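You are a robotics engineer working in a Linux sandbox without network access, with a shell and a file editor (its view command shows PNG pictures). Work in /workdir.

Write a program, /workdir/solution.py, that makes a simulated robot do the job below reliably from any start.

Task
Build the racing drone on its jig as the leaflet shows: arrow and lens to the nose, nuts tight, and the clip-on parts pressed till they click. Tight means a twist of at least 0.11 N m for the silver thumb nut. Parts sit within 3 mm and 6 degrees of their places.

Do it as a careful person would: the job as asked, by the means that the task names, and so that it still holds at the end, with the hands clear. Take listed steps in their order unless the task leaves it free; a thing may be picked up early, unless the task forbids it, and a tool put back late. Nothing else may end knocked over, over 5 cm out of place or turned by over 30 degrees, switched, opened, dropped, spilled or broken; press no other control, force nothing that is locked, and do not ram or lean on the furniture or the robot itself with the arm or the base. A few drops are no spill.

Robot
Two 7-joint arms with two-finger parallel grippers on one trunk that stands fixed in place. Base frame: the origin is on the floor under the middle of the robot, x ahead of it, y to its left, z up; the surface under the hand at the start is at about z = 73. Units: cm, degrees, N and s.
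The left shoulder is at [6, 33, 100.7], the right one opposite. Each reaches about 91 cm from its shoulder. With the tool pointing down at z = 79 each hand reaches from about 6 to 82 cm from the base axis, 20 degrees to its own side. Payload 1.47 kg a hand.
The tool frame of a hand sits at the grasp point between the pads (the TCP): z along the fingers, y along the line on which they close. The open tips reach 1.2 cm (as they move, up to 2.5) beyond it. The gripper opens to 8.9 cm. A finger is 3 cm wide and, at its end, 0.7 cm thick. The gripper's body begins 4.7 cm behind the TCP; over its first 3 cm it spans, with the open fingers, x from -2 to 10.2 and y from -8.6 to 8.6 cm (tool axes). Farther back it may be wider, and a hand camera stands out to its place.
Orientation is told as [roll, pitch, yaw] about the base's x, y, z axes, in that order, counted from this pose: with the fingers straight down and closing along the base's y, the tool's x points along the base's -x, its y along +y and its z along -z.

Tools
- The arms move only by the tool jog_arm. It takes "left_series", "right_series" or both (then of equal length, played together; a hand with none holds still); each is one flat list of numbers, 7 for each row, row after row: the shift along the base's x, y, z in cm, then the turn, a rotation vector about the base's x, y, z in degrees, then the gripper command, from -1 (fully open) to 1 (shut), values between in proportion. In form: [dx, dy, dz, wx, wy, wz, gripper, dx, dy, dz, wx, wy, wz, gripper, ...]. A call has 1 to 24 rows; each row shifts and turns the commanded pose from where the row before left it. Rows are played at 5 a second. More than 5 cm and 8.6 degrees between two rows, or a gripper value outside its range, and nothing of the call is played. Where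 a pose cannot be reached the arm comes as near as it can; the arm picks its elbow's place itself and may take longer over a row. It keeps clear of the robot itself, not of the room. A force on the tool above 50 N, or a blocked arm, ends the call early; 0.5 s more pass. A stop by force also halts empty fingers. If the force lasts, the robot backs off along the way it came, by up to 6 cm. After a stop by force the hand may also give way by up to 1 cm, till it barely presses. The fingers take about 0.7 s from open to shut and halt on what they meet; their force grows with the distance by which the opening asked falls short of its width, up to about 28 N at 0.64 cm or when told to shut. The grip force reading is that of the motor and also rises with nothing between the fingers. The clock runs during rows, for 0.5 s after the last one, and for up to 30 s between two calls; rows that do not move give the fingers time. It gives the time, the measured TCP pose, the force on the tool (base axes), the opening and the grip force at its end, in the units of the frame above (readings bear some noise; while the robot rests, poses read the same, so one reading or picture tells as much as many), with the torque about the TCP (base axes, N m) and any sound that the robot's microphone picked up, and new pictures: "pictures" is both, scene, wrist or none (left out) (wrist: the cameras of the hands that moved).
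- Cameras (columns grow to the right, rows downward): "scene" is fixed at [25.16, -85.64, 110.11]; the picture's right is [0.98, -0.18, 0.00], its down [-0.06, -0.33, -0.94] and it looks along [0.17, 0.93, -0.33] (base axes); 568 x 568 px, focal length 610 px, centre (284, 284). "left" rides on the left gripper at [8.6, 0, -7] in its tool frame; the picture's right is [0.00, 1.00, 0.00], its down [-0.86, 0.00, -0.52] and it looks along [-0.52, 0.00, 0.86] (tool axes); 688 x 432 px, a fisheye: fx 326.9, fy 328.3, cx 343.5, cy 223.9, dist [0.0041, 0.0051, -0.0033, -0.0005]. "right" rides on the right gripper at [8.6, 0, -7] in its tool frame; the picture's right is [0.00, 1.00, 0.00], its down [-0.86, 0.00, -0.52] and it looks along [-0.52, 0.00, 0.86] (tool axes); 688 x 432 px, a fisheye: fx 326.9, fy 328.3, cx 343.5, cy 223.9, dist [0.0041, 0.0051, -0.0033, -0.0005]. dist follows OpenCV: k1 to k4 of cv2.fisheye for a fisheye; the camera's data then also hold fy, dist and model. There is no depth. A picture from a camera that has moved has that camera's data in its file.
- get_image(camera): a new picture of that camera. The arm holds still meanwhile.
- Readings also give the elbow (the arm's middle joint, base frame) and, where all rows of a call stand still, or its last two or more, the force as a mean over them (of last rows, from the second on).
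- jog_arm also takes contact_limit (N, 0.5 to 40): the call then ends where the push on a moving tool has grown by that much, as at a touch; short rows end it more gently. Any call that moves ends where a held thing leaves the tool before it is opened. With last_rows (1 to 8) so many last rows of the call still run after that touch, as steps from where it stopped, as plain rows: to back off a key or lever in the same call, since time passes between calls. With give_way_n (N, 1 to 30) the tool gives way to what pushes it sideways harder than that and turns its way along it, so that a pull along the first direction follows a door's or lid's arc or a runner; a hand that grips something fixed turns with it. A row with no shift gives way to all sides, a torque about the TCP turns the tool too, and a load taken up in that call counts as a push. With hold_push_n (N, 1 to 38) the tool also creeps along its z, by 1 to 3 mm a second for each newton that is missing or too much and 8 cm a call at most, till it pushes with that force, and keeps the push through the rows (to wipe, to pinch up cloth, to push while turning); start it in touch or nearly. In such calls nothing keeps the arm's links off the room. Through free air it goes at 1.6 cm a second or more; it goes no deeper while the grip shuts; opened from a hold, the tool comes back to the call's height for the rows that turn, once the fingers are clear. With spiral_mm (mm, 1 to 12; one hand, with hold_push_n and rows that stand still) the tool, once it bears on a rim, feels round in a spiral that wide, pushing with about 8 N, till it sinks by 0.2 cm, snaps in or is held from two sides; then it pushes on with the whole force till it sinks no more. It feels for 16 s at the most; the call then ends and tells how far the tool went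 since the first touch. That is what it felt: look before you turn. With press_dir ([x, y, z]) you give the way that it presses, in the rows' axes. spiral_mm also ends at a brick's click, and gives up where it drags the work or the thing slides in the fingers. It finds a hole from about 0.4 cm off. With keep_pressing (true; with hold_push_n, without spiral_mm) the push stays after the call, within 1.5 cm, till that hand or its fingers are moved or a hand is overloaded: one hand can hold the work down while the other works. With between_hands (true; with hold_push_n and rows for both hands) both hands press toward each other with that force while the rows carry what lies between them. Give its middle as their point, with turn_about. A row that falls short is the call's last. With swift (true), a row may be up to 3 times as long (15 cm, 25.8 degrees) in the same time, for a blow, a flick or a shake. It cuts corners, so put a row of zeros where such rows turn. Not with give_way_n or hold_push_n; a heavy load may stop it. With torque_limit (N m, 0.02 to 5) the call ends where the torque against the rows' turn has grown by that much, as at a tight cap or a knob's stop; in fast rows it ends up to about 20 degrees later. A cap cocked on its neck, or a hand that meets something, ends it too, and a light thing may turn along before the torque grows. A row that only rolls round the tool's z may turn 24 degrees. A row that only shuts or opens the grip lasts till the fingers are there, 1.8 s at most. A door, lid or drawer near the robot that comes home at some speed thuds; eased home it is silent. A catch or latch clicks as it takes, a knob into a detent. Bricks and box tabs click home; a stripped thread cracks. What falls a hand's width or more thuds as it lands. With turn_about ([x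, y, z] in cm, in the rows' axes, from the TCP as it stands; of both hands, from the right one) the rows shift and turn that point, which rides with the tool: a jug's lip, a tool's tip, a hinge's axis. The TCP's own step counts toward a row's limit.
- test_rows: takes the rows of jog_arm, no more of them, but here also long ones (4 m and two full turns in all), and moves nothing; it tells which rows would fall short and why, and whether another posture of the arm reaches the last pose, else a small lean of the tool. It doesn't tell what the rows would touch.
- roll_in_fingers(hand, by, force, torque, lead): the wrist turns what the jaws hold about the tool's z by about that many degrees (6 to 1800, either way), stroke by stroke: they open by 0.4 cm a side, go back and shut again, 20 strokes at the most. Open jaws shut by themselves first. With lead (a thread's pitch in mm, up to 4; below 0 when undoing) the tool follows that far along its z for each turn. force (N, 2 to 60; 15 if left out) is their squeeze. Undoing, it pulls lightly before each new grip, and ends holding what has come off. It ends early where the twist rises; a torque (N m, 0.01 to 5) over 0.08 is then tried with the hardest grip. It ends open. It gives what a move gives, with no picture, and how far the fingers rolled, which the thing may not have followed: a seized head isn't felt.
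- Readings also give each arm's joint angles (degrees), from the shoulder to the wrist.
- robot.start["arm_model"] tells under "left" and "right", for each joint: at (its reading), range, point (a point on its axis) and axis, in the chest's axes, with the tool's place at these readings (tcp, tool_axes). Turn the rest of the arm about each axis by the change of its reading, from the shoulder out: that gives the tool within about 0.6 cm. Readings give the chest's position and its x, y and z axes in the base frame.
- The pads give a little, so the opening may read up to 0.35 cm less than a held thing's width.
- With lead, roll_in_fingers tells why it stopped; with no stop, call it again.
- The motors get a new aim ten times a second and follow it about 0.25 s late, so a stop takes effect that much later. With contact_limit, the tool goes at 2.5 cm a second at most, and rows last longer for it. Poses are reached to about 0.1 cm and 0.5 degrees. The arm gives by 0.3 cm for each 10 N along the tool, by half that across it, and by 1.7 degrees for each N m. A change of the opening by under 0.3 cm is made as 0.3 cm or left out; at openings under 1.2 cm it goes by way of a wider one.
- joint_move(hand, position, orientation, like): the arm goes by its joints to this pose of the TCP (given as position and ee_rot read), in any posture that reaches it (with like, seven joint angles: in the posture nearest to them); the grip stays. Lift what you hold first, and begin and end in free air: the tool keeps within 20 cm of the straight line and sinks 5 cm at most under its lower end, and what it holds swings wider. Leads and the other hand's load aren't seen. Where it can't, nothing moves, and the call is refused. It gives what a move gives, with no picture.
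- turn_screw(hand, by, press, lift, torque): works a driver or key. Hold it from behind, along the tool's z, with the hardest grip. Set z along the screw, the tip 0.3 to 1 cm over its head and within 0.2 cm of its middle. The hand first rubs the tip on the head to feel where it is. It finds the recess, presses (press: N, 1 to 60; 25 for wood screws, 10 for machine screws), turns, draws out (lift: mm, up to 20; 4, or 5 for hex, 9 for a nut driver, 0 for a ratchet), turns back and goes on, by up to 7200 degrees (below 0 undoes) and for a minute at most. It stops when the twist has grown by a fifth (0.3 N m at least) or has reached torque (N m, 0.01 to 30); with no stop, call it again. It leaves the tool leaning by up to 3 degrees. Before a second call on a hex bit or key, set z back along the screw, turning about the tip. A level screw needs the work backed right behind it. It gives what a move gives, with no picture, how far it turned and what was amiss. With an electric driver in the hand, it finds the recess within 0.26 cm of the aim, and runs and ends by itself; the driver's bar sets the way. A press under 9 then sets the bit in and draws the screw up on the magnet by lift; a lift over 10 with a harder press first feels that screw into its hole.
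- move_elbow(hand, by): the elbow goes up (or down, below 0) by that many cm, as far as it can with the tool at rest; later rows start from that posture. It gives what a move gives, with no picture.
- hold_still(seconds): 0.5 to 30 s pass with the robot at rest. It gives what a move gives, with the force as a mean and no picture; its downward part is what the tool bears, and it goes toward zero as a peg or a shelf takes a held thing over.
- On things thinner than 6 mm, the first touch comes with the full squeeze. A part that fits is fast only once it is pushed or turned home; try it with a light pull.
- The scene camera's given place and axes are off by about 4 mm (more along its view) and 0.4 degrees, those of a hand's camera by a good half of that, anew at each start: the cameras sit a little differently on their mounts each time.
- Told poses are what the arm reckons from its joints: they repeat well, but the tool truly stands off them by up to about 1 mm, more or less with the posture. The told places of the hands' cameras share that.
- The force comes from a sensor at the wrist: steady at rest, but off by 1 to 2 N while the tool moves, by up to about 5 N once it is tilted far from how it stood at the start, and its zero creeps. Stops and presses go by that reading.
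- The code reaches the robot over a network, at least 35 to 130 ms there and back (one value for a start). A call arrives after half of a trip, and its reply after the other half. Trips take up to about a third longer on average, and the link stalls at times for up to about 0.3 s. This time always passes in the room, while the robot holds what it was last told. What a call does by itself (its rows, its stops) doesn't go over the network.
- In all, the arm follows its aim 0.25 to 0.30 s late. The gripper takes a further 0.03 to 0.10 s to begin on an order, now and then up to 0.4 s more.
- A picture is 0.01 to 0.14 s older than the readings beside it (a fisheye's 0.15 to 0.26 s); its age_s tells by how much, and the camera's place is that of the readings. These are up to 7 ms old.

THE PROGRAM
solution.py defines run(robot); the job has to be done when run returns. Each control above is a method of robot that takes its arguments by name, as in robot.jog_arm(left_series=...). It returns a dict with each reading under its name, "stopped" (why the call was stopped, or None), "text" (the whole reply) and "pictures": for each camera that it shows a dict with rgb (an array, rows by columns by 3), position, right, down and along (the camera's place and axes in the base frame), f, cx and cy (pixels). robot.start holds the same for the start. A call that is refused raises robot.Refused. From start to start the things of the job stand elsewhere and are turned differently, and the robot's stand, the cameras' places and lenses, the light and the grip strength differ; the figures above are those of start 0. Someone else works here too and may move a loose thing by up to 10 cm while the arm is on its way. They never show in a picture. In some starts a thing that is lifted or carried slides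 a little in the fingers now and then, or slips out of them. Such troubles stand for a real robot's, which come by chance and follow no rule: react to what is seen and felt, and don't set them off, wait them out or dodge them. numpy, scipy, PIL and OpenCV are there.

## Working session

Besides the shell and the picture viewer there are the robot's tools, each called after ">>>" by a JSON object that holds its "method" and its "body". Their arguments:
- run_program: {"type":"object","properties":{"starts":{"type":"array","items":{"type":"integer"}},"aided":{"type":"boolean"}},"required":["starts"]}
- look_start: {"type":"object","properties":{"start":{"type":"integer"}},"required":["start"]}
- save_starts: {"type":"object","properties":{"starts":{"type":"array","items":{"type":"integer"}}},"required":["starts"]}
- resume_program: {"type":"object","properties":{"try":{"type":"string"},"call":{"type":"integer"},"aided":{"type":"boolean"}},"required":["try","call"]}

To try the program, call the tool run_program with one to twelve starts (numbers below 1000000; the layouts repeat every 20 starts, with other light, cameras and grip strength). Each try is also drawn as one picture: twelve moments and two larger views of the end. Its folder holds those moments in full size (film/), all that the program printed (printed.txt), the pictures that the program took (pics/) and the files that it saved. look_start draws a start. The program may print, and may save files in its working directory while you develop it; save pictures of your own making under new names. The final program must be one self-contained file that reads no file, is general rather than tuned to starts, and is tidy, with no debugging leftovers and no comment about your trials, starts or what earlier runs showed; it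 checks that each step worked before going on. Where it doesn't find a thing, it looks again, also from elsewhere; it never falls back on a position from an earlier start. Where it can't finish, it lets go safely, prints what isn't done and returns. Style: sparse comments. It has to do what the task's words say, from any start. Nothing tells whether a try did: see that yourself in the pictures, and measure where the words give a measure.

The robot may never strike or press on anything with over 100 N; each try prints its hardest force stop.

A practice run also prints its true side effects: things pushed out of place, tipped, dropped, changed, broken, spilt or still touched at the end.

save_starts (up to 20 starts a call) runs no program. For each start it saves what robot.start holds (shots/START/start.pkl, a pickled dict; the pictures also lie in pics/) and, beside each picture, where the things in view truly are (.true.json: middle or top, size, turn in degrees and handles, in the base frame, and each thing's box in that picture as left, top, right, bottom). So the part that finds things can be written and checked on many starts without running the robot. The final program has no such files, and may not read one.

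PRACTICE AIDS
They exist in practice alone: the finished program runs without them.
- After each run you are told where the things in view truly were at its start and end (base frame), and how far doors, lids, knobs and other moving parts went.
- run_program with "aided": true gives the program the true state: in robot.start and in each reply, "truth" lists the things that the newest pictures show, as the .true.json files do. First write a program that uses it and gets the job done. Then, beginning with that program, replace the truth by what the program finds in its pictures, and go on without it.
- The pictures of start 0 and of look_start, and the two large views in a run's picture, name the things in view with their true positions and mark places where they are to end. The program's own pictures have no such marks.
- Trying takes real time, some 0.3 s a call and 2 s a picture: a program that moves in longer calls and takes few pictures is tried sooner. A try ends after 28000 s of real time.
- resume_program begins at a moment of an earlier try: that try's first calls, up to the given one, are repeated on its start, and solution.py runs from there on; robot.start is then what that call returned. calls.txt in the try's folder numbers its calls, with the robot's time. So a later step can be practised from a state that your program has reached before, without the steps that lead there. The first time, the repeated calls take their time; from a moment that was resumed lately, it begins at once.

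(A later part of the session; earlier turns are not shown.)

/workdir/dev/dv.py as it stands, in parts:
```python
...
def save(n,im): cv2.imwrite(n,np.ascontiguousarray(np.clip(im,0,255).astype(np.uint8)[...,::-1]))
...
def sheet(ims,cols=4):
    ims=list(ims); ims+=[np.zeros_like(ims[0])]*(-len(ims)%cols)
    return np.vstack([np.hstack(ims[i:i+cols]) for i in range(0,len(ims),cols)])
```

```bash
cd /workdir; ls; cat src/a_core.py; ls runs
```

```text
dev
pics
runs
shots
solution.py
src
start0
view
"""Builds the racing drone on its jig. Units: cm, degrees, N."""
import cv2
import numpy as np
from scipy import ndimage
from scipy.spatial.transform import Rotation

X, Y, Z = np.eye(3)
DOWN = np.diag([-1.0, 1.0, -1.0])
CAMERA = np.array([8.6, 0.0, -7.0])
SIGHT = np.array([-0.5173, 0.0, 0.8558])
WIDEST = 8.88


# ---------------------------------------------------------------- geometry

def rot(vector):
    return Rotation.from_rotvec(np.asarray(vector, float), degrees=True).as_matrix()


def rotvec(matrix):
    return Rotation.from_matrix(matrix).as_rotvec(degrees=True)


def pose(place=(0, 0, 0), turn=None):
    """A 4x4 pose; turn is a matrix, or an angle about z."""
    T = np.eye(4)
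    T[:3, 3] = place
    if turn is not None:
        T[:3, :3] = rot(Z * turn) if np.isscalar(turn) else turn
    return T


def inv(T):
    return pose(-T[:3, :3].T @ T[:3, 3], T[:3, :3].T)


def carry(T, points):
    return np.asarray(points, float) @ T[:3, :3].T + T[:3, 3]


def shifted(T, by):
    return pose(T[:3, 3] + by, T[:3, :3])


def nudged(T, d):
    return T @ pose(d[:3], rot(d[3:6]))


def offset(A, B):
    """The six numbers that nudge A into B."""
    D = inv(A) @ B
    return np.r_[D[:3, 3], rotvec(D[:3, :3])]


def yaw_of(T):
    return float(np.degrees(np.arctan2(T[1, 0] - T[0, 1], T[0, 0] + T[1, 1])))


def tilt_of(T):
    return float(np.degrees(np.arccos(np.clip(T[2, 2], -1, 1))))


def wrap(angle, period=360.0):
    return (angle + period / 2) % period - period / 2


def heading(angle):
    return np.array([np.cos(np.radians(angle)), np.sin(np.radians(angle)), 0.0])


def norm(v):
    return float(np.linalg.norm(v))


def unit(v):
    return v / (np.linalg.norm(v, axis=-1, keepdims=True) + 1e-12)


def tool(yaw, pitch=0.0):
    """Tool axes; at yaw 0 the camera is on the robot's side and looks ahead."""
    return rot(Z * yaw) @ rot(Y * pitch) @ DOWN


def tip_reach(gap):
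    """How far the finger tips reach beyond the TCP at this opening."""
    return float(np.sqrt(5.5 ** 2 - (3.5465 - (WIDEST - gap) / 2) ** 2) - 3.02)


def rectangle(x0, x1, y0, y1):
    return np.array([[x1, y0], [x1, y1], [x0, y1], [x0, y0]], float)


def circle(radius, x=0.0, y=0.0, sides=24):
    a = (np.arange(sides) + 0.5) * 2 * np.pi / sides
    return np.c_[x + radius * 1.004 * np.cos(a), y + radius * 1.004 * np.sin(a)]


def rounded(corners, radius):
    corners = np.asarray(corners, float)
    out = []
    for a, b, c in zip(np.roll(corners, 1, 0), corners, np.roll(corners, -1, 0)):
        u, v = unit(a - b), unit(c - b)
        half = np.arccos(np.clip(u @ v, -1, 1)) / 2
        cut = min(radius / np.tan(half), 0.49 * norm(a - b), 0.49 * norm(c - b))
        w = np.sin(half)
        for s in np.linspace(0, 1, 4):
            k = np.array([(1 - s) ** 2, 2 * s * (1 - s) * w, s * s])
            out.append(k @ [b + u * cut, b, b + v * cut] / k.sum())
    return np.array(out)


def mirrored(quarter):
    """A full outline from its first quadrant, listed anticlockwise."""
    q = np.asarray(quarter, float)
    return np.vstack([q, q[::-1] * [-1, 1], -q, q[::-1] * [1, -1]])


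CORNERS = [(1, 1), (-1, 1), (-1, -1), (1, -1)]


class Shape:
    """Sampled edges of a rigid thing, and convex solids that hide what lies behind them."""

    def __init__(self, spacing=0.12):
        self.spacing = spacing
        self.rows, self.solids = [], []
        self._edges = None

    def edge(self, a, b, face1, face2, tone, crease=False):
        n = max(1, int(round(norm(b - a) / self.spacing)))
        share = norm(b - a) / n / self.spacing
        for s in (np.arange(n) + 0.5) / n:
            self.rows.append(np.r_[a + s * (b - a), unit(b - a), face1, face2, TONES.index(tone), crease, share])

    def prism(self, outline, z0, z1, tone, edges='tbv', solid=True, frame=np.eye(4)):
        """edges: t, b, v are the top, bottom and upright ones where they bound the picture of the body;
        c adds the top's rim where a side shows below it."""
        outline = np.asarray(outline, float)
        low, high = (carry(frame, np.c_[outline, np.full(len(outline), z)]) for z in (z0, z1))
        up = frame[:3, 2]
        sides = unit(np.cross(np.roll(low, -1, 0) - low, up))
        for i in range(len(outline)):
            j = (i + 1) % len(outline)
            if 't' in edges:
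                self.edge(high[i], high[j], up, sides[i], tone)
            if 'c' in edges:
                self.edge(high[i], high[j], up, sides[i], 'any', True)
            if 'b' in edges:
                self.edge(low[i], low[j], -up, sides[i], tone)
            if 'v' in edges and np.cross(sides[i - 1], sides[i]) @ up > 0:
                self.edge(low[i], high[i], sides[i - 1], sides[i], tone)
        if solid:
            normals = np.vstack([sides, up, -up])
            corners = np.vstack([low, high])
            self.solids.append((normals, (corners @ normals.T).max(0), corners))
        return self

    def block(self, outline, z0, z1, frame=np.eye(4)):
        return self.prism(outline, z0, z1, None, '', True, frame)

    def mark(self, outline, z, tone, frame=np.eye(4)):
        """A flat patch, or the mouth of a hole, on a face that looks along z."""
        p = carry(frame, np.c_[outline, np.full(len(outline), z)])
        up = frame[:3, 2]
        for a, b in zip(p, np.roll(p, -1, 0)):
            self.edge(a, b, up, unit(np.cross(b - a, up)), tone, 2)
        return self

    def add(self, other, T=np.eye(4), edges=True):
        R = T[:3, :3]
        if edges and other.rows:
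            e = other.edges.copy()
            e[:, :12] = (e[:, :12].reshape(-1, 4, 3) @ R.T).reshape(-1, 12)
            e[:, :3] += T[:3, 3]
            self.rows += list(e)
        for normals, limits, corners in other.solids:
            self.solids.append((normals @ R.T, limits + normals @ R.T @ T[:3, 3], carry(T, corners)))
        return self

    @property
    def edges(self):
        if self._edges is None or len(self._edges) != len(self.rows):
            self._edges = np.array(self.rows)
        return self._edges

    @property
    def corners(self):
        return np.vstack([s[2] for s in self.solids])

    def hides(self, points, eye, grow=-0.02):
        """Which of the points are hidden from the eye."""
        hidden = np.zeros(len(points), bool)
        way = eye - points
        for normals, limits, _ in self.solids:
            room = limits + grow - points @ normals.T
            rate = way @ normals.T
            t = room / np.where(np.abs(rate) < 1e-9, 1e-9, rate)
            enter = np.where(rate < 0, t, 0).max(1)
            leave = np.where(rate >= 0, t, 1).min(1)
            hidden |= enter < leave
        return hidden

    def clearance(self, points):
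        """About how far each point is from the solids; below 0 inside them."""
        out = np.full(len(points), 99.0)
        for normals, limits, _ in self.solids:
            out = np.minimum(out, (points @ normals.T - limits).max(1))
        return out


# ---------------------------------------------------------------- pictures

# What sets a body off from its surroundings, as weights on log R, G, B.
CONTRASTS = {
    'dark': (-0.33, -0.34, -0.33), 'bright': (0.33, 0.34, 0.33), 'any': (0.33, 0.34, 0.33),
    'orange': (1.0, -0.3, -0.7), 'yellow': (0.5, 0.5, -1.0), 'green': (-0.5, 1.0, -0.5),
    'red': (1.0, -0.7, -0.3), 'blue': (-1.0, 0.0, 1.0), 'purple': (0.4, -1.0, 0.6), 'grey': (-3.0, 0.0, 3.0),
}
TONES = list(CONTRASTS)
WEIGHTS = np.array(list(CONTRASTS.values()), np.float32)


def sample(image, uv):
    flat = np.ascontiguousarray(uv, np.float32).reshape(-1, 2)
    count = len(flat)
    flat = np.pad(flat, ((0, -count % 512), (0, 0))).reshape(-1, 512, 2)
    out = cv2.remap(image, flat, None, cv2.INTER_LINEAR, borderMode=cv2.BORDER_REPLICATE)
    return out.reshape((-1,) + image.shape[2:])[:count].reshape(uv.shape[:-1] + image.shape[2:])


class View:
    """A hand camera's picture, with the tool's pose and the opening when it was taken."""

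    def __init__(self, picture, tcp, gap, mount=np.zeros(6)):
        self.rgb = np.asarray(picture['rgb'], np.float32)
        self.focal = np.array([picture['f'], picture['fy']], float)
        self.centre = np.array([picture['cx'], picture['cy']], float)
        self.bend = np.asarray(picture['dist'], float)
        axes = np.array([picture['right'], picture['down'], picture['along']], float).T
        self.told = pose(picture['position'], Rotation.from_matrix(axes).as_matrix())
        self.tcp, self.gap = tcp, gap
        self.cam = nudged(self.told, mount)
        self.logs = np.log(cv2.GaussianBlur(self.rgb, (0, 0), 0.6) + 14)

    @property
    def eye(self):
        return self.cam[:3, 3]

    def pixels(self, points):
        p = (np.asarray(points, float) - self.eye) @ self.cam[:3, :3]
        r = np.hypot(p[..., 0], p[..., 1]) + 1e-12
        t = np.arctan2(r, p[..., 2])
        k, s = self.bend, np.minimum(t * t, 2.0)
        bent = t * (1 + s * (k[0] + s * (k[1] + s * (k[2] + s * k[3]))))
        return self.centre + self.focal * p[..., :2] * (bent / r)[..., None]

    def rays(self, uv):
        q = (np.asarray(uv, float) - self.centre) / self.focal
        bent = np.linalg.norm(q, axis=-1) + 1e-12
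        k, t = self.bend, bent
        for _ in range(4):
            s = t * t
            t = bent / (1 + s * (k[0] + s * (k[1] + s * (k[2] + s * k[3]))))
        return np.concatenate([q * (np.sin(t) / bent)[..., None], np.cos(t)[..., None]], -1) @ self.cam[:3, :3].T

    def shows(self, uv, border=4):
        h, w = self.rgb.shape[:2]
        return ((uv > border) & (uv < [w - 1 - border, h - 1 - border])).all(-1) & (
            np.linalg.norm(uv - self.centre, axis=-1) < 325)

    def colours(self, points):
        return sample(self.rgb, self.pixels(points))


class Outline:
    """The edges of a shape that one view can show, and how they move in it with the shape's pose."""

    def __init__(self, view, shape, T, screens=(), most=700):
        self.view, self.T = view, T
        e = shape.edges
        eye = carry(inv(T), view.eye)
        sight = unit(eye - e[:, :3])
        f1, f2 = (sight * e[:, 6:9]).sum(1), (sight * e[:, 9:12]).sum(1)
        e = e[np.choose(e[:, 13].astype(int), [f1 * f2 < 0, (f1 > 0.15) & (f2 > 0.25), f1 > 0.2])]
        e = e[view.shows(view.pixels(carry(T, e[:, :3])))]
        e = e[~shape.hides(e[:, :3], eye)]
        for screen, where, grow in screens:
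            local = inv(where)
            e = e[~screen.hides(carry(local @ T, e[:, :3]), carry(local, view.eye), grow)]
        if len(e) > most:
            e = e[np.linspace(0, len(e) - 1, most).astype(int)]
        self.points, self.tone, self.share = e[:, :3], e[:, 12].astype(int), e[:, 14]
        self.tangent = e[:, 3:6]
        self.outward = np.where(e[:, 13:14] == 2, e[:, 9:12], e[:, 6:9] + e[:, 9:12])
        self.place(T)

    def place(self, T):
        self.T = T
        self.uv = self.view.pixels(carry(T, self.points))
        step = np.stack([self.view.pixels(carry(T, self.points + 0.01 * a)) - self.uv for a in (X, Y, Z)], -1) / 0.01
        along = unit(np.einsum('nij,nj->ni', step, self.tangent))
        self.normal = np.c_[along[:, 1], -along[:, 0]]
        self.normal *= np.sign(np.einsum('ni,nij,nj->n', self.normal, step, self.outward) + 1e-9)[:, None]
        self.motion = np.concatenate([step, np.radians(np.cross(self.points[:, None], step))], -1)
        self.slope = np.einsum('ni,nij->nj', self.normal, self.motion)

    def contrast(self, uv, width):
        step = self.normal * width
        d = ((sample(self.view.logs, uv - step) - sample(self.view.logs, uv + step)) * WEIGHTS[self.tone]).sum(-1)
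        return np.where(self.tone == TONES.index('any'), np.abs(d), d)

    def scores(self, nudges, width):
        """How well the edges match the picture after each of these small changes of pose."""
        pick = np.einsum('nij,kj->kni', self.motion, nudges) + self.uv
        return (np.tanh(np.maximum(self.contrast(pick, width), -0.1) / 0.45) * self.share).sum(1)

    def measure(self, reach):
        """How far outside each model edge the picture's edge lies (pixels), and how much that counts."""
        steps = np.arange(-reach, reach + 0.01, 0.5)
        c = self.contrast(self.uv + steps[:, None, None] * self.normal, 1.0)
        peak = np.zeros_like(c, bool)
        peak[1:-1] = (c[1:-1] >= c[:-2]) & (c[1:-1] > c[2:])
        worth = np.where(peak, c, 0) * np.exp(-0.5 * (steps[:, None] / (0.7 * reach)) ** 2)
        best = worth.argmax(0)
        every = np.arange(len(best))
        strength = np.where(worth[best, every] > 0, c[best, every], 0)
        near = np.arange(-2, 2.01, 0.5)
        rgb = sample(self.view.rgb, self.uv + (steps[best] + near[:, None])[..., None] * self.normal)
        change = rgb[-2:].mean(0) - rgb[:2].mean(0)
        rise = np.maximum((np.diff(rgb, axis=0) * change).sum(-1), 0) ** 2
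        fine = (rise * (near[1:, None] - 0.25)).sum(0) / (rise.sum(0) + 1e-9)
        return steps[best] + fine, np.clip((strength - 0.05) / 0.25, 0, 1) * self.share


def search(outlines, spans, width):
    """The best change of pose on a grid; spans holds (reach, step) for each of its six numbers."""
    axes = [np.arange(-round(r / s), round(r / s) + 1) * s if r else [0.0] for r, s in spans]
    grid = np.stack(np.meshgrid(*axes, indexing='ij'), -1).reshape(-1, 6)
    total = np.concatenate([sum(o.scores(part, width) for o in outlines)
                            for part in np.array_split(grid, len(grid) // 1500 + 1)])
    reach = np.array([r or 1.0 for r, _ in spans])
    return grid[(total * (1 - 0.03 * ((grid / reach) ** 2).sum(1))).argmax()]


class Fit:
    """The pose at which a shape's edges match the views, near a guess that is good to about sigma."""

    def __init__(self, shape, views, guess, sigma, screens=lambda view: (), start=None, reaches=(4, 3, 2.5, 2, 2, 2)):
        T = guess if start is None else start
        weight = np.r_[1 / np.asarray(sigma, float) ** 2, 1 / 0.3 ** 2]
        swell = 0.0
        self.T, self.support, self.count, self.spread = T, 0.0, 0, np.asarray(sigma, float)
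        for turn, reach in enumerate(reaches):
            if turn % 3 == 0:
                self.outlines = [o for o in (Outline(v, shape, T, screens(v)) for v in views) if len(o.points)]
                if not self.outlines:
                    return
            for o in self.outlines:
                o.place(T)
            gaps, worth = np.hstack([o.measure(reach) for o in self.outlines])
            A = np.vstack([np.c_[o.slope, o.tone != TONES.index('any')] for o in self.outlines])
            prior = np.r_[offset(T, guess), 0]
            d = np.r_[np.zeros(6), swell]
            for _ in range(5):
                w = worth / (1 + ((gaps - A @ d) / (0.3 * reach)) ** 2) ** 2 * 0.6
                H = A.T @ (A * w[:, None]) + np.diag(weight)
                d = np.linalg.solve(H, A.T @ (w * gaps) + weight * prior)
            T, swell = nudged(T, d), d[6]
        share = np.hstack([o.share for o in self.outlines])
        self.T, self.count, self.swell = T, float(share.sum()), swell
        self.misses, self.worth = gaps - A @ d, worth
        self.support = float((np.minimum(2 * worth, share) * (np.abs(self.misses) < 1.0)).sum() / self.count)
        self.spread = np.sqrt(np.diag(np.linalg.inv(H)))[:6]
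002_start1
003_start0
004_start0
005_start0
006_start0
007_start1
007_start11
007_start13
007_start15
007_start18
007_start2
007_start5
007_start6
007_start8
007_start9
```

```bash
cd /workdir; cat dev/lib0.py; cat dev/dv.py; cat dev/dimfit.py; cat solution.py | tail -40
```

```text
import numpy as np, cv2, pickle, os, time
from scipy.spatial.transform import Rotation as Rot
R0=np.diag([-1.,1.,-1.])
CAM=np.array([8.6,0,-7.])
class B:
    def __init__(s,robot):
        s.r=robot; s.last=robot.start; s.g={'left':-1.,'right':-1.}; s.pics=[]
        for h in s.g: s.g[h]=max(-1,min(1,1-2*robot.start[h+'_finger_gap']/8.88))
    def call(s,name,**k):
        r=getattr(s.r,name)(**k)
        if 'left_position' in r: s.last=r
        if r.get('stopped'): print('  stopped:',r['stopped'])
        return r
    def pos(s,h): return np.array(s.last[h+'_position'],float)
    def rot(s,h): return Rot.from_euler('xyz',s.last[h+'_ee_rot'],degrees=True).as_matrix()@R0
    def rows(s,h,p,R=None,g=None,step=4.5,ang=8.):
        d=np.asarray(p,float)-s.pos(h)
        w=np.zeros(3) if R is None else Rot.from_matrix(R@s.rot(h).T).as_rotvec(degrees=True)
        n=int(max(1,np.ceil(np.linalg.norm(d)/step),np.ceil(np.linalg.norm(w)/ang)))
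        if g is not None: s.g[h]=g
        return [list(d/n)+list(w/n)+[s.g[h]]]*n
    def jog(s,h,rows,**k):
        for i in range(0,len(rows),24):
            r=s.call('jog_arm',**{h+'_series':[float(x) for row in rows[i:i+24] for x in row]},**k)
            if r['stopped']: break
        return r
    def go(s,h,p,R=None,g=None,step=4.5,ang=8.,**k):
        return s.jog(h,s.rows(h,p,R,g,step,ang),**k)
    def snap(s,h,tag=''):
        r=s.r.get_image(camera=h); p=r['pictures'][h]; p['tag']=tag; p['hand']=h
        if h!='scene': p['tcp']=s.pos(h); p['R']=s.rot(h)
        s.pics.append(p); return p
def tool(yaw=0,pitch=0,roll=0):
    return Rot.from_euler('xyz',[roll,pitch,yaw],degrees=True).as_matrix()@R0
ALONG=np.array([-0.5173,0,0.8558])
def look(b,h,T,az,el,d,tag=''):
    R=tool(az,el-58.85)
    c=np.asarray(T,float)-d*(R@ALONG)
    p=c-R@CAM
    r=b.go(h,p,R)
    b.call('hold_still',seconds=0.5)
    e=np.linalg.norm(b.pos(h)-p)
    if e>0.5: print('short',tag,az,el,e)
    return b.snap(h,tag)
def up(b,h,z=95):
    p=b.pos(h); p[2]=max(z,p[2]); b.go(h,p)
class Kin:
    def __init__(s,start,h):
        m=start['arm_model'][h]; C=np.array(start['chest axes'],float).T; o=np.array(start['chest position'],float)
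        s.at=np.array(m['at']); s.lim=np.array(m['range']); s.pt=np.array(m['point'])@C.T+o; s.ax=np.array(m['axis'])@C.T
        s.ax/=np.linalg.norm(s.ax,axis=1)[:,None]
        s.tcp=C@np.array(m['tcp'])+o; s.R=Rot.from_matrix(C@np.array(m['tool_axes']).T).as_matrix()
    def fk(s,q):
        R=np.eye(3); t=np.zeros(3); pts=[]; axs=[]
        Rs=Rot.from_rotvec(s.ax*(np.asarray(q)-s.at)[:,None],degrees=True).as_matrix()
        for i in range(7):
            pts.append(R@s.pt[i]+t); axs.append(R@s.ax[i])
            t=t+R@(s.pt[i]-Rs[i]@s.pt[i]); R=R@Rs[i]
        return R@s.tcp+t,R@s.R,np.array(pts),np.array(axs)
    def ik(s,p,R,q,free=(0,1,3,4,5,6)):
        q=np.array(q,float); free=list(free)
        for _ in range(60):
            x,M,pts,axs=s.fk(q)
            e=np.r_[p-x,20*Rot.from_matrix(R@M.T).as_rotvec()]
            if np.abs(e).max()<.01: break
            J=np.vstack([np.cross(axs,x-pts).T,20*axs.T])[:,free]
            d=np.degrees(J.T@np.linalg.solve(J@J.T+.5*np.eye(6),e))
            q[free]+=d*min(1,25/np.abs(d).max())
        q[6]=(q[6]+180)%360-180
        return q,np.abs(e).max()
def rpy(R): return [float(v) for v in Rot.from_matrix(R@R0).as_euler('xyz',degrees=True)]
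def jm(b,h,p,R,q0=(0,20,0,100,0,60,0)):
    k=Kin(b.r.start,h) if 'arm_model' in b.r.start else pickle.load(open('/workdir/dev/kin_%s.pkl'%h,'rb'))
    q,e=k.ik(np.asarray(p,float),R,q0)
    r=b.call('joint_move',hand=h,position=[float(v) for v in p],orientation=rpy(R),like=[float(v) for v in q])
    print('jm',h,np.round(q),'->',r[h+'_joint angles'],r[h+'_position'],r[h+'_ee_rot'],r['clock'])
    return r
def show(b,h,t=''):
    r=b.last; print(t,r['clock'],r[h+'_position'],r[h+'_ee_rot'],r[h+'_joint angles'],'F',r[h+'_force'],'gap',r[h+'_finger_gap'],r[h+'_gripper_force'])
def gcmd(gap): return 1-2*gap/8.88
def tip(gap): return 1.2-4.2039+np.sqrt(5.5**2-(3.5465-(8.88-gap)/2)**2)
def turn(b,h,p,yaw,**k):
    q7=b.last[h+'_joint angles'][6]*(1 if h=='left' else -1)
    d=(yaw-rpy(b.rot(h))[2]+180)%360-180
    if abs(q7+d)>180:
        d-=360*np.sign(d)
    y0=rpy(b.rot(h))[2]; p0=b.pos(h)
    if abs(d)>170: b.go(h,(p0+np.array(p))/2,tool(y0+d/2))
    return b.go(h,p,tool(yaw),**k)
import sys, pickle, glob, json, time
sys.path.insert(0,'/workdir/dev')
import numpy as np, cv2
np.set_printoptions(precision=3,suppress=True,linewidth=160)
def loadsrc(g,pat='abcdefgh'):
    for f in sorted(glob.glob('/workdir/src/*.py')):
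        if f.split('/')[-1][0] in pat: exec(compile(open(f).read(),f,'exec'),g)
def save(n,im): cv2.imwrite(n,np.ascontiguousarray(np.clip(im,0,255).astype(np.uint8)[...,::-1]))
def draw(view,outs,size=480,pad=12,gamma=.7,box=None,label='',meas=False):
    uv=np.vstack([o.uv for o in outs]) if box is None else np.array(box,float)
    if not len(uv): uv=np.array([[200,100],[480,380.]])
    c=(uv.min(0)+uv.max(0))/2; r=(uv.max(0)-uv.min(0)).max()/2+pad; s=size/(2*r)
    M=np.array([[s,0,size/2-s*c[0]],[0,s,size/2-s*c[1]]])
    im=cv2.warpAffine(255*(np.clip(view.rgb,0,255)/255)**gamma,M,(size,size),flags=cv2.INTER_CUBIC); im=np.clip(im,0,255).astype(np.uint8)
    for k,o in enumerate(outs):
        if not len(o.uv): continue
        g,w=o.measure(2)
        for p,gg,ww,sh in zip(o.uv@M[:,:2].T+M[:,2],g,w,o.share):
            col=((0,255,0),(0,255,255))[k%2] if ww>.3*sh and abs(gg)<1 else (255,0,255)
            cv2.circle(im,(int(round(p[0]*8)),int(round(p[1]*8))),7,col,-1,cv2.LINE_AA,3)
    for j,l in enumerate(label.split('\n')): cv2.putText(im,l,(4,16+16*j),0,.5,(0,0,0),3); cv2.putText(im,l,(4,16+16*j),0,.5,(255,255,0),1)
    return im
def sheet(ims,cols=4):
    ims=list(ims); ims+=[np.zeros_like(ims[0])]*(-len(ims)%cols)
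    return np.vstack([np.hstack(ims[i:i+cols]) for i in range(0,len(ims),cols)])
from dv import *; loadsrc(globals(),'a')
from scipy.spatial import cKDTree
def V(p,mount=np.zeros(6)): return View(p,pose(p['tcp'],p['R']),p.get('gap',8.88),mount)
class Item:
    def __init__(s,build,views,T,sigma,attach=False): s.build=build; s.views=views; s.T0=T; s.T=T; s.sigma=np.array(sigma,float); s.attach=attach
def dimfit(items,D,free,mounts,msig=.3,iters=7,vsig=(.04,.06),reaches=(5,4,3,2.5,2,2,2,2,2,2),screens=lambda v:(),dsig=.3):
    views=list({id(v):v for it in items for v in it.views}.values())
    for v in views:
        if not hasattr(v,'off'): v.off=np.zeros(6)
    rng=np.random.default_rng(0)
    for k in D: D[k]+=rng.uniform(-.002,.002)
    keys=list(mounts); nd=len(free); D0=dict(D)
    oi=nd; om=oi+6*len(items); ov=om+6*len(keys); N=ov+6*len(views)+1
    sw=0
    for it_ in range(iters):
        for v in views: v.cam=nudged(nudged(v.told,mounts[v.key]),v.off)
        A=[];g=[];w=[]
        for n,it in enumerate(items):
            it.outs=[]
            for v in it.views:
                mk=lambda d:(it.build(d,v) if it.attach else it.build(d))
                cam=v.cam
                if it.attach: v.cam=nudged(v.told,mounts[v.key])
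                T=v.tcp if it.attach else it.T
                sh=mk(D); o=Outline(v,sh,T,() if it.attach else screens(v),3000); it.outs.append(o)
                if len(o.points):
                    gg,ww=o.measure(reaches[it_]); a=np.zeros((len(gg),N))
                    e=sh.edges; idx=cKDTree(np.c_[e[:,:6],e[:,13]]).query(np.c_[o.points,o.tangent,np.zeros(len(gg))])[1]
                    for k,name in enumerate(free):
                        d=dict(D); d[name]+=1e-6; e2=mk(d).edges
                        if len(e2)!=len(e): d[name]-=2e-6; e2=2*e-mk(d).edges
                        dp=(e2[idx,:3]-e[idx,:3])/1e-6
                        a[:,k]=(o.slope[:,:3]*dp).sum(1)
                    if not it.attach: a[:,oi+6*n:oi+6*n+6]=o.slope
                    W=carry(T,o.points); c0=v.cam
                    for k in range(6):
                        v.cam=nudged(c0,np.eye(6)[k]*1e-3); s=((v.pixels(W)-o.uv)*o.normal).sum(1)/1e-3
                        a[:,om+6*keys.index(v.key)+k]=s
                        if not it.attach: a[:,ov+6*views.index(v)+k]=s
                    v.cam=c0; a[:,-1]=0
                    A.append(a); g.append(gg); w.append(ww)
                v.cam=cam
        A=np.vstack(A); g=np.hstack(g); w=np.hstack(w)
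        pw=np.r_[[1/dsig**2]*nd,np.hstack([1/it.sigma**2 for it in items]),[1/msig**2]*(6*len(keys)),np.tile(np.repeat(1/np.array(vsig)**2,3),len(views)),1]
        pr=np.r_[[D0[k]-D[k] for k in free],np.hstack([offset(it.T,it.T0) for it in items]),np.hstack([-mounts[k] if msig>.05 else np.zeros(6) for k in keys]),np.hstack([-v.off for v in views]),0]
        d=np.zeros(N)
        for _ in range(4):
            ww=w/(1+((g-A@d)/(.3*reaches[it_]))**2)**2*.5
            H=A.T@(A*ww[:,None])+np.diag(pw); d=np.linalg.solve(H,A.T@(ww*g)+pw*pr)
        for k,name in enumerate(free): D[name]+=d[k]
        for n,it in enumerate(items): it.T=nudged(it.T,d[oi+6*n:oi+6*n+6])
        for k,key in enumerate(keys): mounts[key]=mounts[key]+d[om+6*k:om+6*k+6]
        for k,v in enumerate(views): v.off=v.off+d[ov+6*k:ov+6*k+6]
    sd=np.sqrt(np.diag(np.linalg.inv(H)))
    r=g-A@d; print('rms',np.sqrt((ww*r*r).sum()/ww.sum()).round(2),' '.join('%s=%.3f(%d)'%(k,D[k],sd[i]*1000) for i,k in enumerate(free)))
    return D
UP=pose(turn=rot(X*90))
def fingers(D,v):
    s=Shape(); g=v.gap/2; t=tip_reach(v.gap)+D['ft']
    for sg in (1,-1):
        F=pose((0,sg*g,t),np.array([X,-sg*Z,sg*Y]).T) if sg>0 else pose((0,-g,t),np.array([-X,-Z,-Y]).T)
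        s.prism(rounded(rectangle(-D['pw'],D['pw'],D['p0'],3.8),D['pr']),D['py'],D['p1'],'dark',frame=F)
        s.prism(rounded(rectangle(-D['fw'],D['fw'],0,4.0),D['fr']),D['p1'],D['f1'],'dark',frame=F)
        s.block(rectangle(-1.15,1.15,1.3,4.5),.6,1.25,F)
        s.block(rectangle(-1.9,1.9,3.6,8),-.2,3.5,F)
    return s
def jig(D):
    s=Shape(.2); zp=D['zp']
    s.prism(rounded(rectangle(-D['bw'],D['bw'],-D['bw'],D['bw']),.9),0,D['zb'],'grey','tb')
    for a,b in CORNERS:
        s.prism(circle(D['rr'],a*D['rx'],b*D['rx']),D['zb'],D['zr'],'dark','tbv')
        s.mark(circle(.11,a*D['sx'],b*D['sy'],8),D['zs'],'dark')
        s.block(circle(.3,a*2.7,b*2.7,6),zp,6.9); s.block(circle(.2,a*1.525,b*1.525,6),zp,4.6)
        s.block(rectangle(*sorted((a*4.6,a*6.9)),*sorted((b*2.0,b*2.6))),.3,zp+.3)
    for a in (1,-1): s.block(rectangle(*sorted((a*7.4,a*8.1)),-1.55,1.55),.3,zp+.3)
    q=[[D['L'],D['n']],[D['x2'],D['n']],[D['x1'],D['w']]]
    s.prism(rounded(mirrored(q),.5),zp-.25,zp,'dark','t',False)
    s.block(rectangle(-3.3,3.3,-3.35,3.35),zp-.25,zp); s.block(rectangle(-7.2,7.2,-3.1,3.1),.3,zp-.25)
    for tone,x,a,b in (('orange',D['ox'],D['oa'],D['ob']),('green',-D['gx'],D['ga'],D['ga'])):
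        t=D['t']
        s.prism(rectangle(x-a-t,x+a+t,-b-t,b+t),zp,D['zk'],tone,'tbv',False)
        s.prism(rectangle(x-a,x+a,-b,b)[::-1],zp,D['zk'],tone,'tb',False)
        for r in (rectangle(x-a-t,x-a,-b,b),rectangle(x+a,x+a+t,-b,b),rectangle(x-a-t,x+a+t,b,b+t),rectangle(x-a-t,x+a+t,-b-t,-b)): s.block(r,zp,D['zk'])
    return s
        for _ in range(60):
            x,M,pts,axs=s.fk(q)
            e=np.r_[p-x,20*Rot.from_matrix(R@M.T).as_rotvec()]
            if np.abs(e).max()<.01: break
            J=np.vstack([np.cross(axs,x-pts).T,20*axs.T])[:,free]
            d=np.degrees(J.T@np.linalg.solve(J@J.T+.5*np.eye(6),e))
            q[free]+=d*min(1,25/np.abs(d).max())
        q[6]=(q[6]+180)%360-180
        return q,np.abs(e).max()
def rpy(R): return [float(v) for v in Rot.from_matrix(R@R0).as_euler('xyz',degrees=True)]
def jm(b,h,p,R,q0=(0,20,0,100,0,60,0)):
    k=Kin(b.r.start,h) if 'arm_model' in b.r.start else pickle.load(open('/workdir/dev/kin_%s.pkl'%h,'rb'))
    q,e=k.ik(np.asarray(p,float),R,q0)
    r=b.call('joint_move',hand=h,position=[float(v) for v in p],orientation=rpy(R),like=[float(v) for v in q])
    print('jm',h,np.round(q),'->',r[h+'_joint angles'],r[h+'_position'],r[h+'_ee_rot'],r['clock'])
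    return r
def show(b,h,t=''):
    r=b.last; print(t,r['clock'],r[h+'_position'],r[h+'_ee_rot'],r[h+'_joint angles'],'F',r[h+'_force'],'gap',r[h+'_finger_gap'],r[h+'_gripper_force'])
def gcmd(gap): return 1-2*gap/8.88
def tip(gap): return 1.2-4.2039+np.sqrt(5.5**2-(3.5465-(8.88-gap)/2)**2)
def turn(b,h,p,yaw,**k):
    q7=b.last[h+'_joint angles'][6]*(1 if h=='left' else -1)
    d=(yaw-rpy(b.rot(h))[2]+180)%360-180
    if abs(q7+d)>180:
        d-=360*np.sign(d)
    y0=rpy(b.rot(h))[2]; p0=b.pos(h)
    if abs(d)>170: b.go(h,(p0+np.array(p))/2,tool(y0+d/2))
    return b.go(h,p,tool(yaw),**k)
def run(robot):
    b=B(robot)
    R=tool(180,31.15)
    def at(c): return np.array(c,float)-R@CAM
    jm(b,'left',at([45,40,115]),R)
    jm(b,'right',at([45,-36,115]),R)
    for h,cs in (('left',([45,40,115],[68,40,115],[68,8,115],[42,8,115],[42,40,115])),('right',([45,-36,115],[68,-30,115],[42,-20,115]))):
        for k,c in enumerate(cs):
            b.go(h,at(c),R); 
            if k<4:
                b.jog(h,[[0]*6+[-1]]); b.snap(h,'survey')
    pickle.dump(b.pics,open('pics.pkl','wb'))
```

View /workdir/start0/pics/000_scene.png

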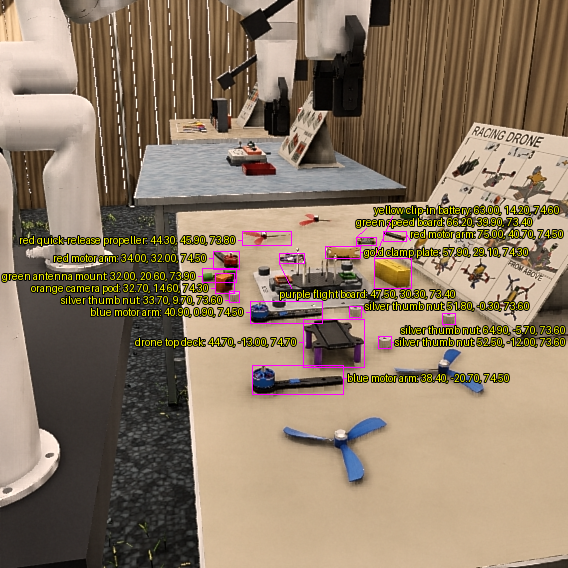

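```bash
cd /workdir; cat > dev/s1.py <<'E'
from dv import *
ps=pickle.load(open('/workdir/runs/007_start%s/pics.pkl'%sys.argv[1],'rb'))
save('/workdir/view/a.png',sheet([np.asarray(p['rgb']) for p in ps[:6]],2))
E
cd dev; python s1.py 9; python - <<'E'
import json,glob
t=json.load(open('/workdir/shots/9/'+[f.split('/')[-1] for f in glob.glob('/workdir/shots/9/*scene*.true.json')][0])) if glob.glob('/workdir/shots/9/*scene*.true.json') else None
print(glob.glob('/workdir/shots/9/*'),glob.glob('/workdir/shots/9/*/*'))
E
ls /workdir/runs/007_start9
```

```text
['/workdir/shots/9/start.pkl', '/workdir/shots/9/pics'] ['/workdir/shots/9/pics/000_scene.png', '/workdir/shots/9/pics/000_left.json', '/workdir/shots/9/pics/000_left.png', '/workdir/shots/9/pics/000_scene.json', '/workdir/shots/9/pics/000_scene.true.json', '/workdir/shots/9/pics/000_right.true.json', '/workdir/shots/9/pics/000_right.png', '/workdir/shots/9/pics/000_left.true.json', '/workdir/shots/9/pics/000_right.json']
calls.txt
film
film.png
pics
pics.pkl
printed.txt
solution.py
```

View /workdir/view/a.png

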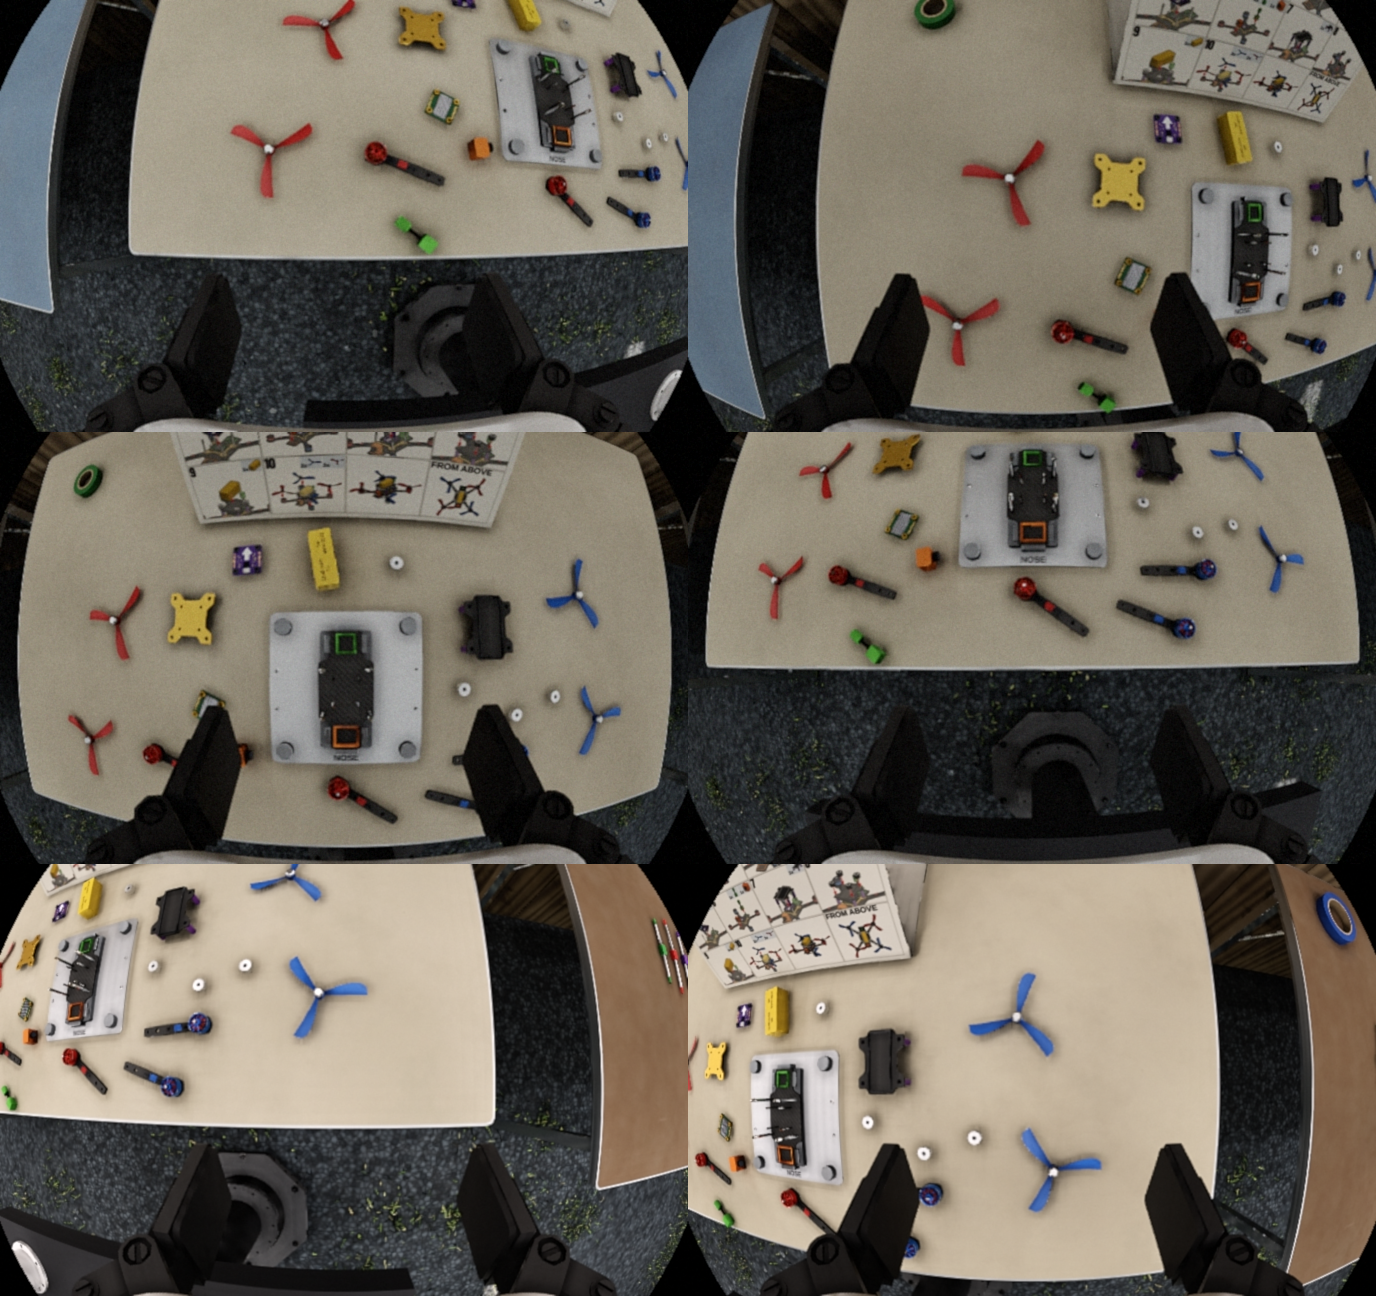

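```bash
cd /workdir/dev; cat > s2.py <<'E'
from dimfit import *
ps=pickle.load(open('/workdir/runs/004_start0/pics.pkl','rb'))
import json
T={}
for f in glob.glob('/workdir/shots/0/pics/*.true.json'):
    t=json.load(open(f))
    for x in (t['things'] if isinstance(t,dict) else t): T[(x['name'],tuple(x.get('middle',x.get('top'))))]=x
for k,x in T.items(): print(k,x.get('size'),x.get('turn'),x.get('turn_deg'),[kk for kk in x if kk not in('name','middle','size')][:0])
print(x)
for i,p in enumerate(ps): print(i,p['tag'],np.round(p['position'],1),end='; ')
E
python s2.py
```

```text
Traceback (most recent call last):
  File "/workdir/dev/s2.py", line 7, in <module>
    for x in (t['things'] if isinstance(t,dict) else t): T[(x['name'],tuple(x.get('middle',x.get('top'))))]=x
                                                                      ~~~~~^^^^^^^^^^^^^^^^^^^^^^^^^^^^^^
TypeError: 'NoneType' object is not iterable
```

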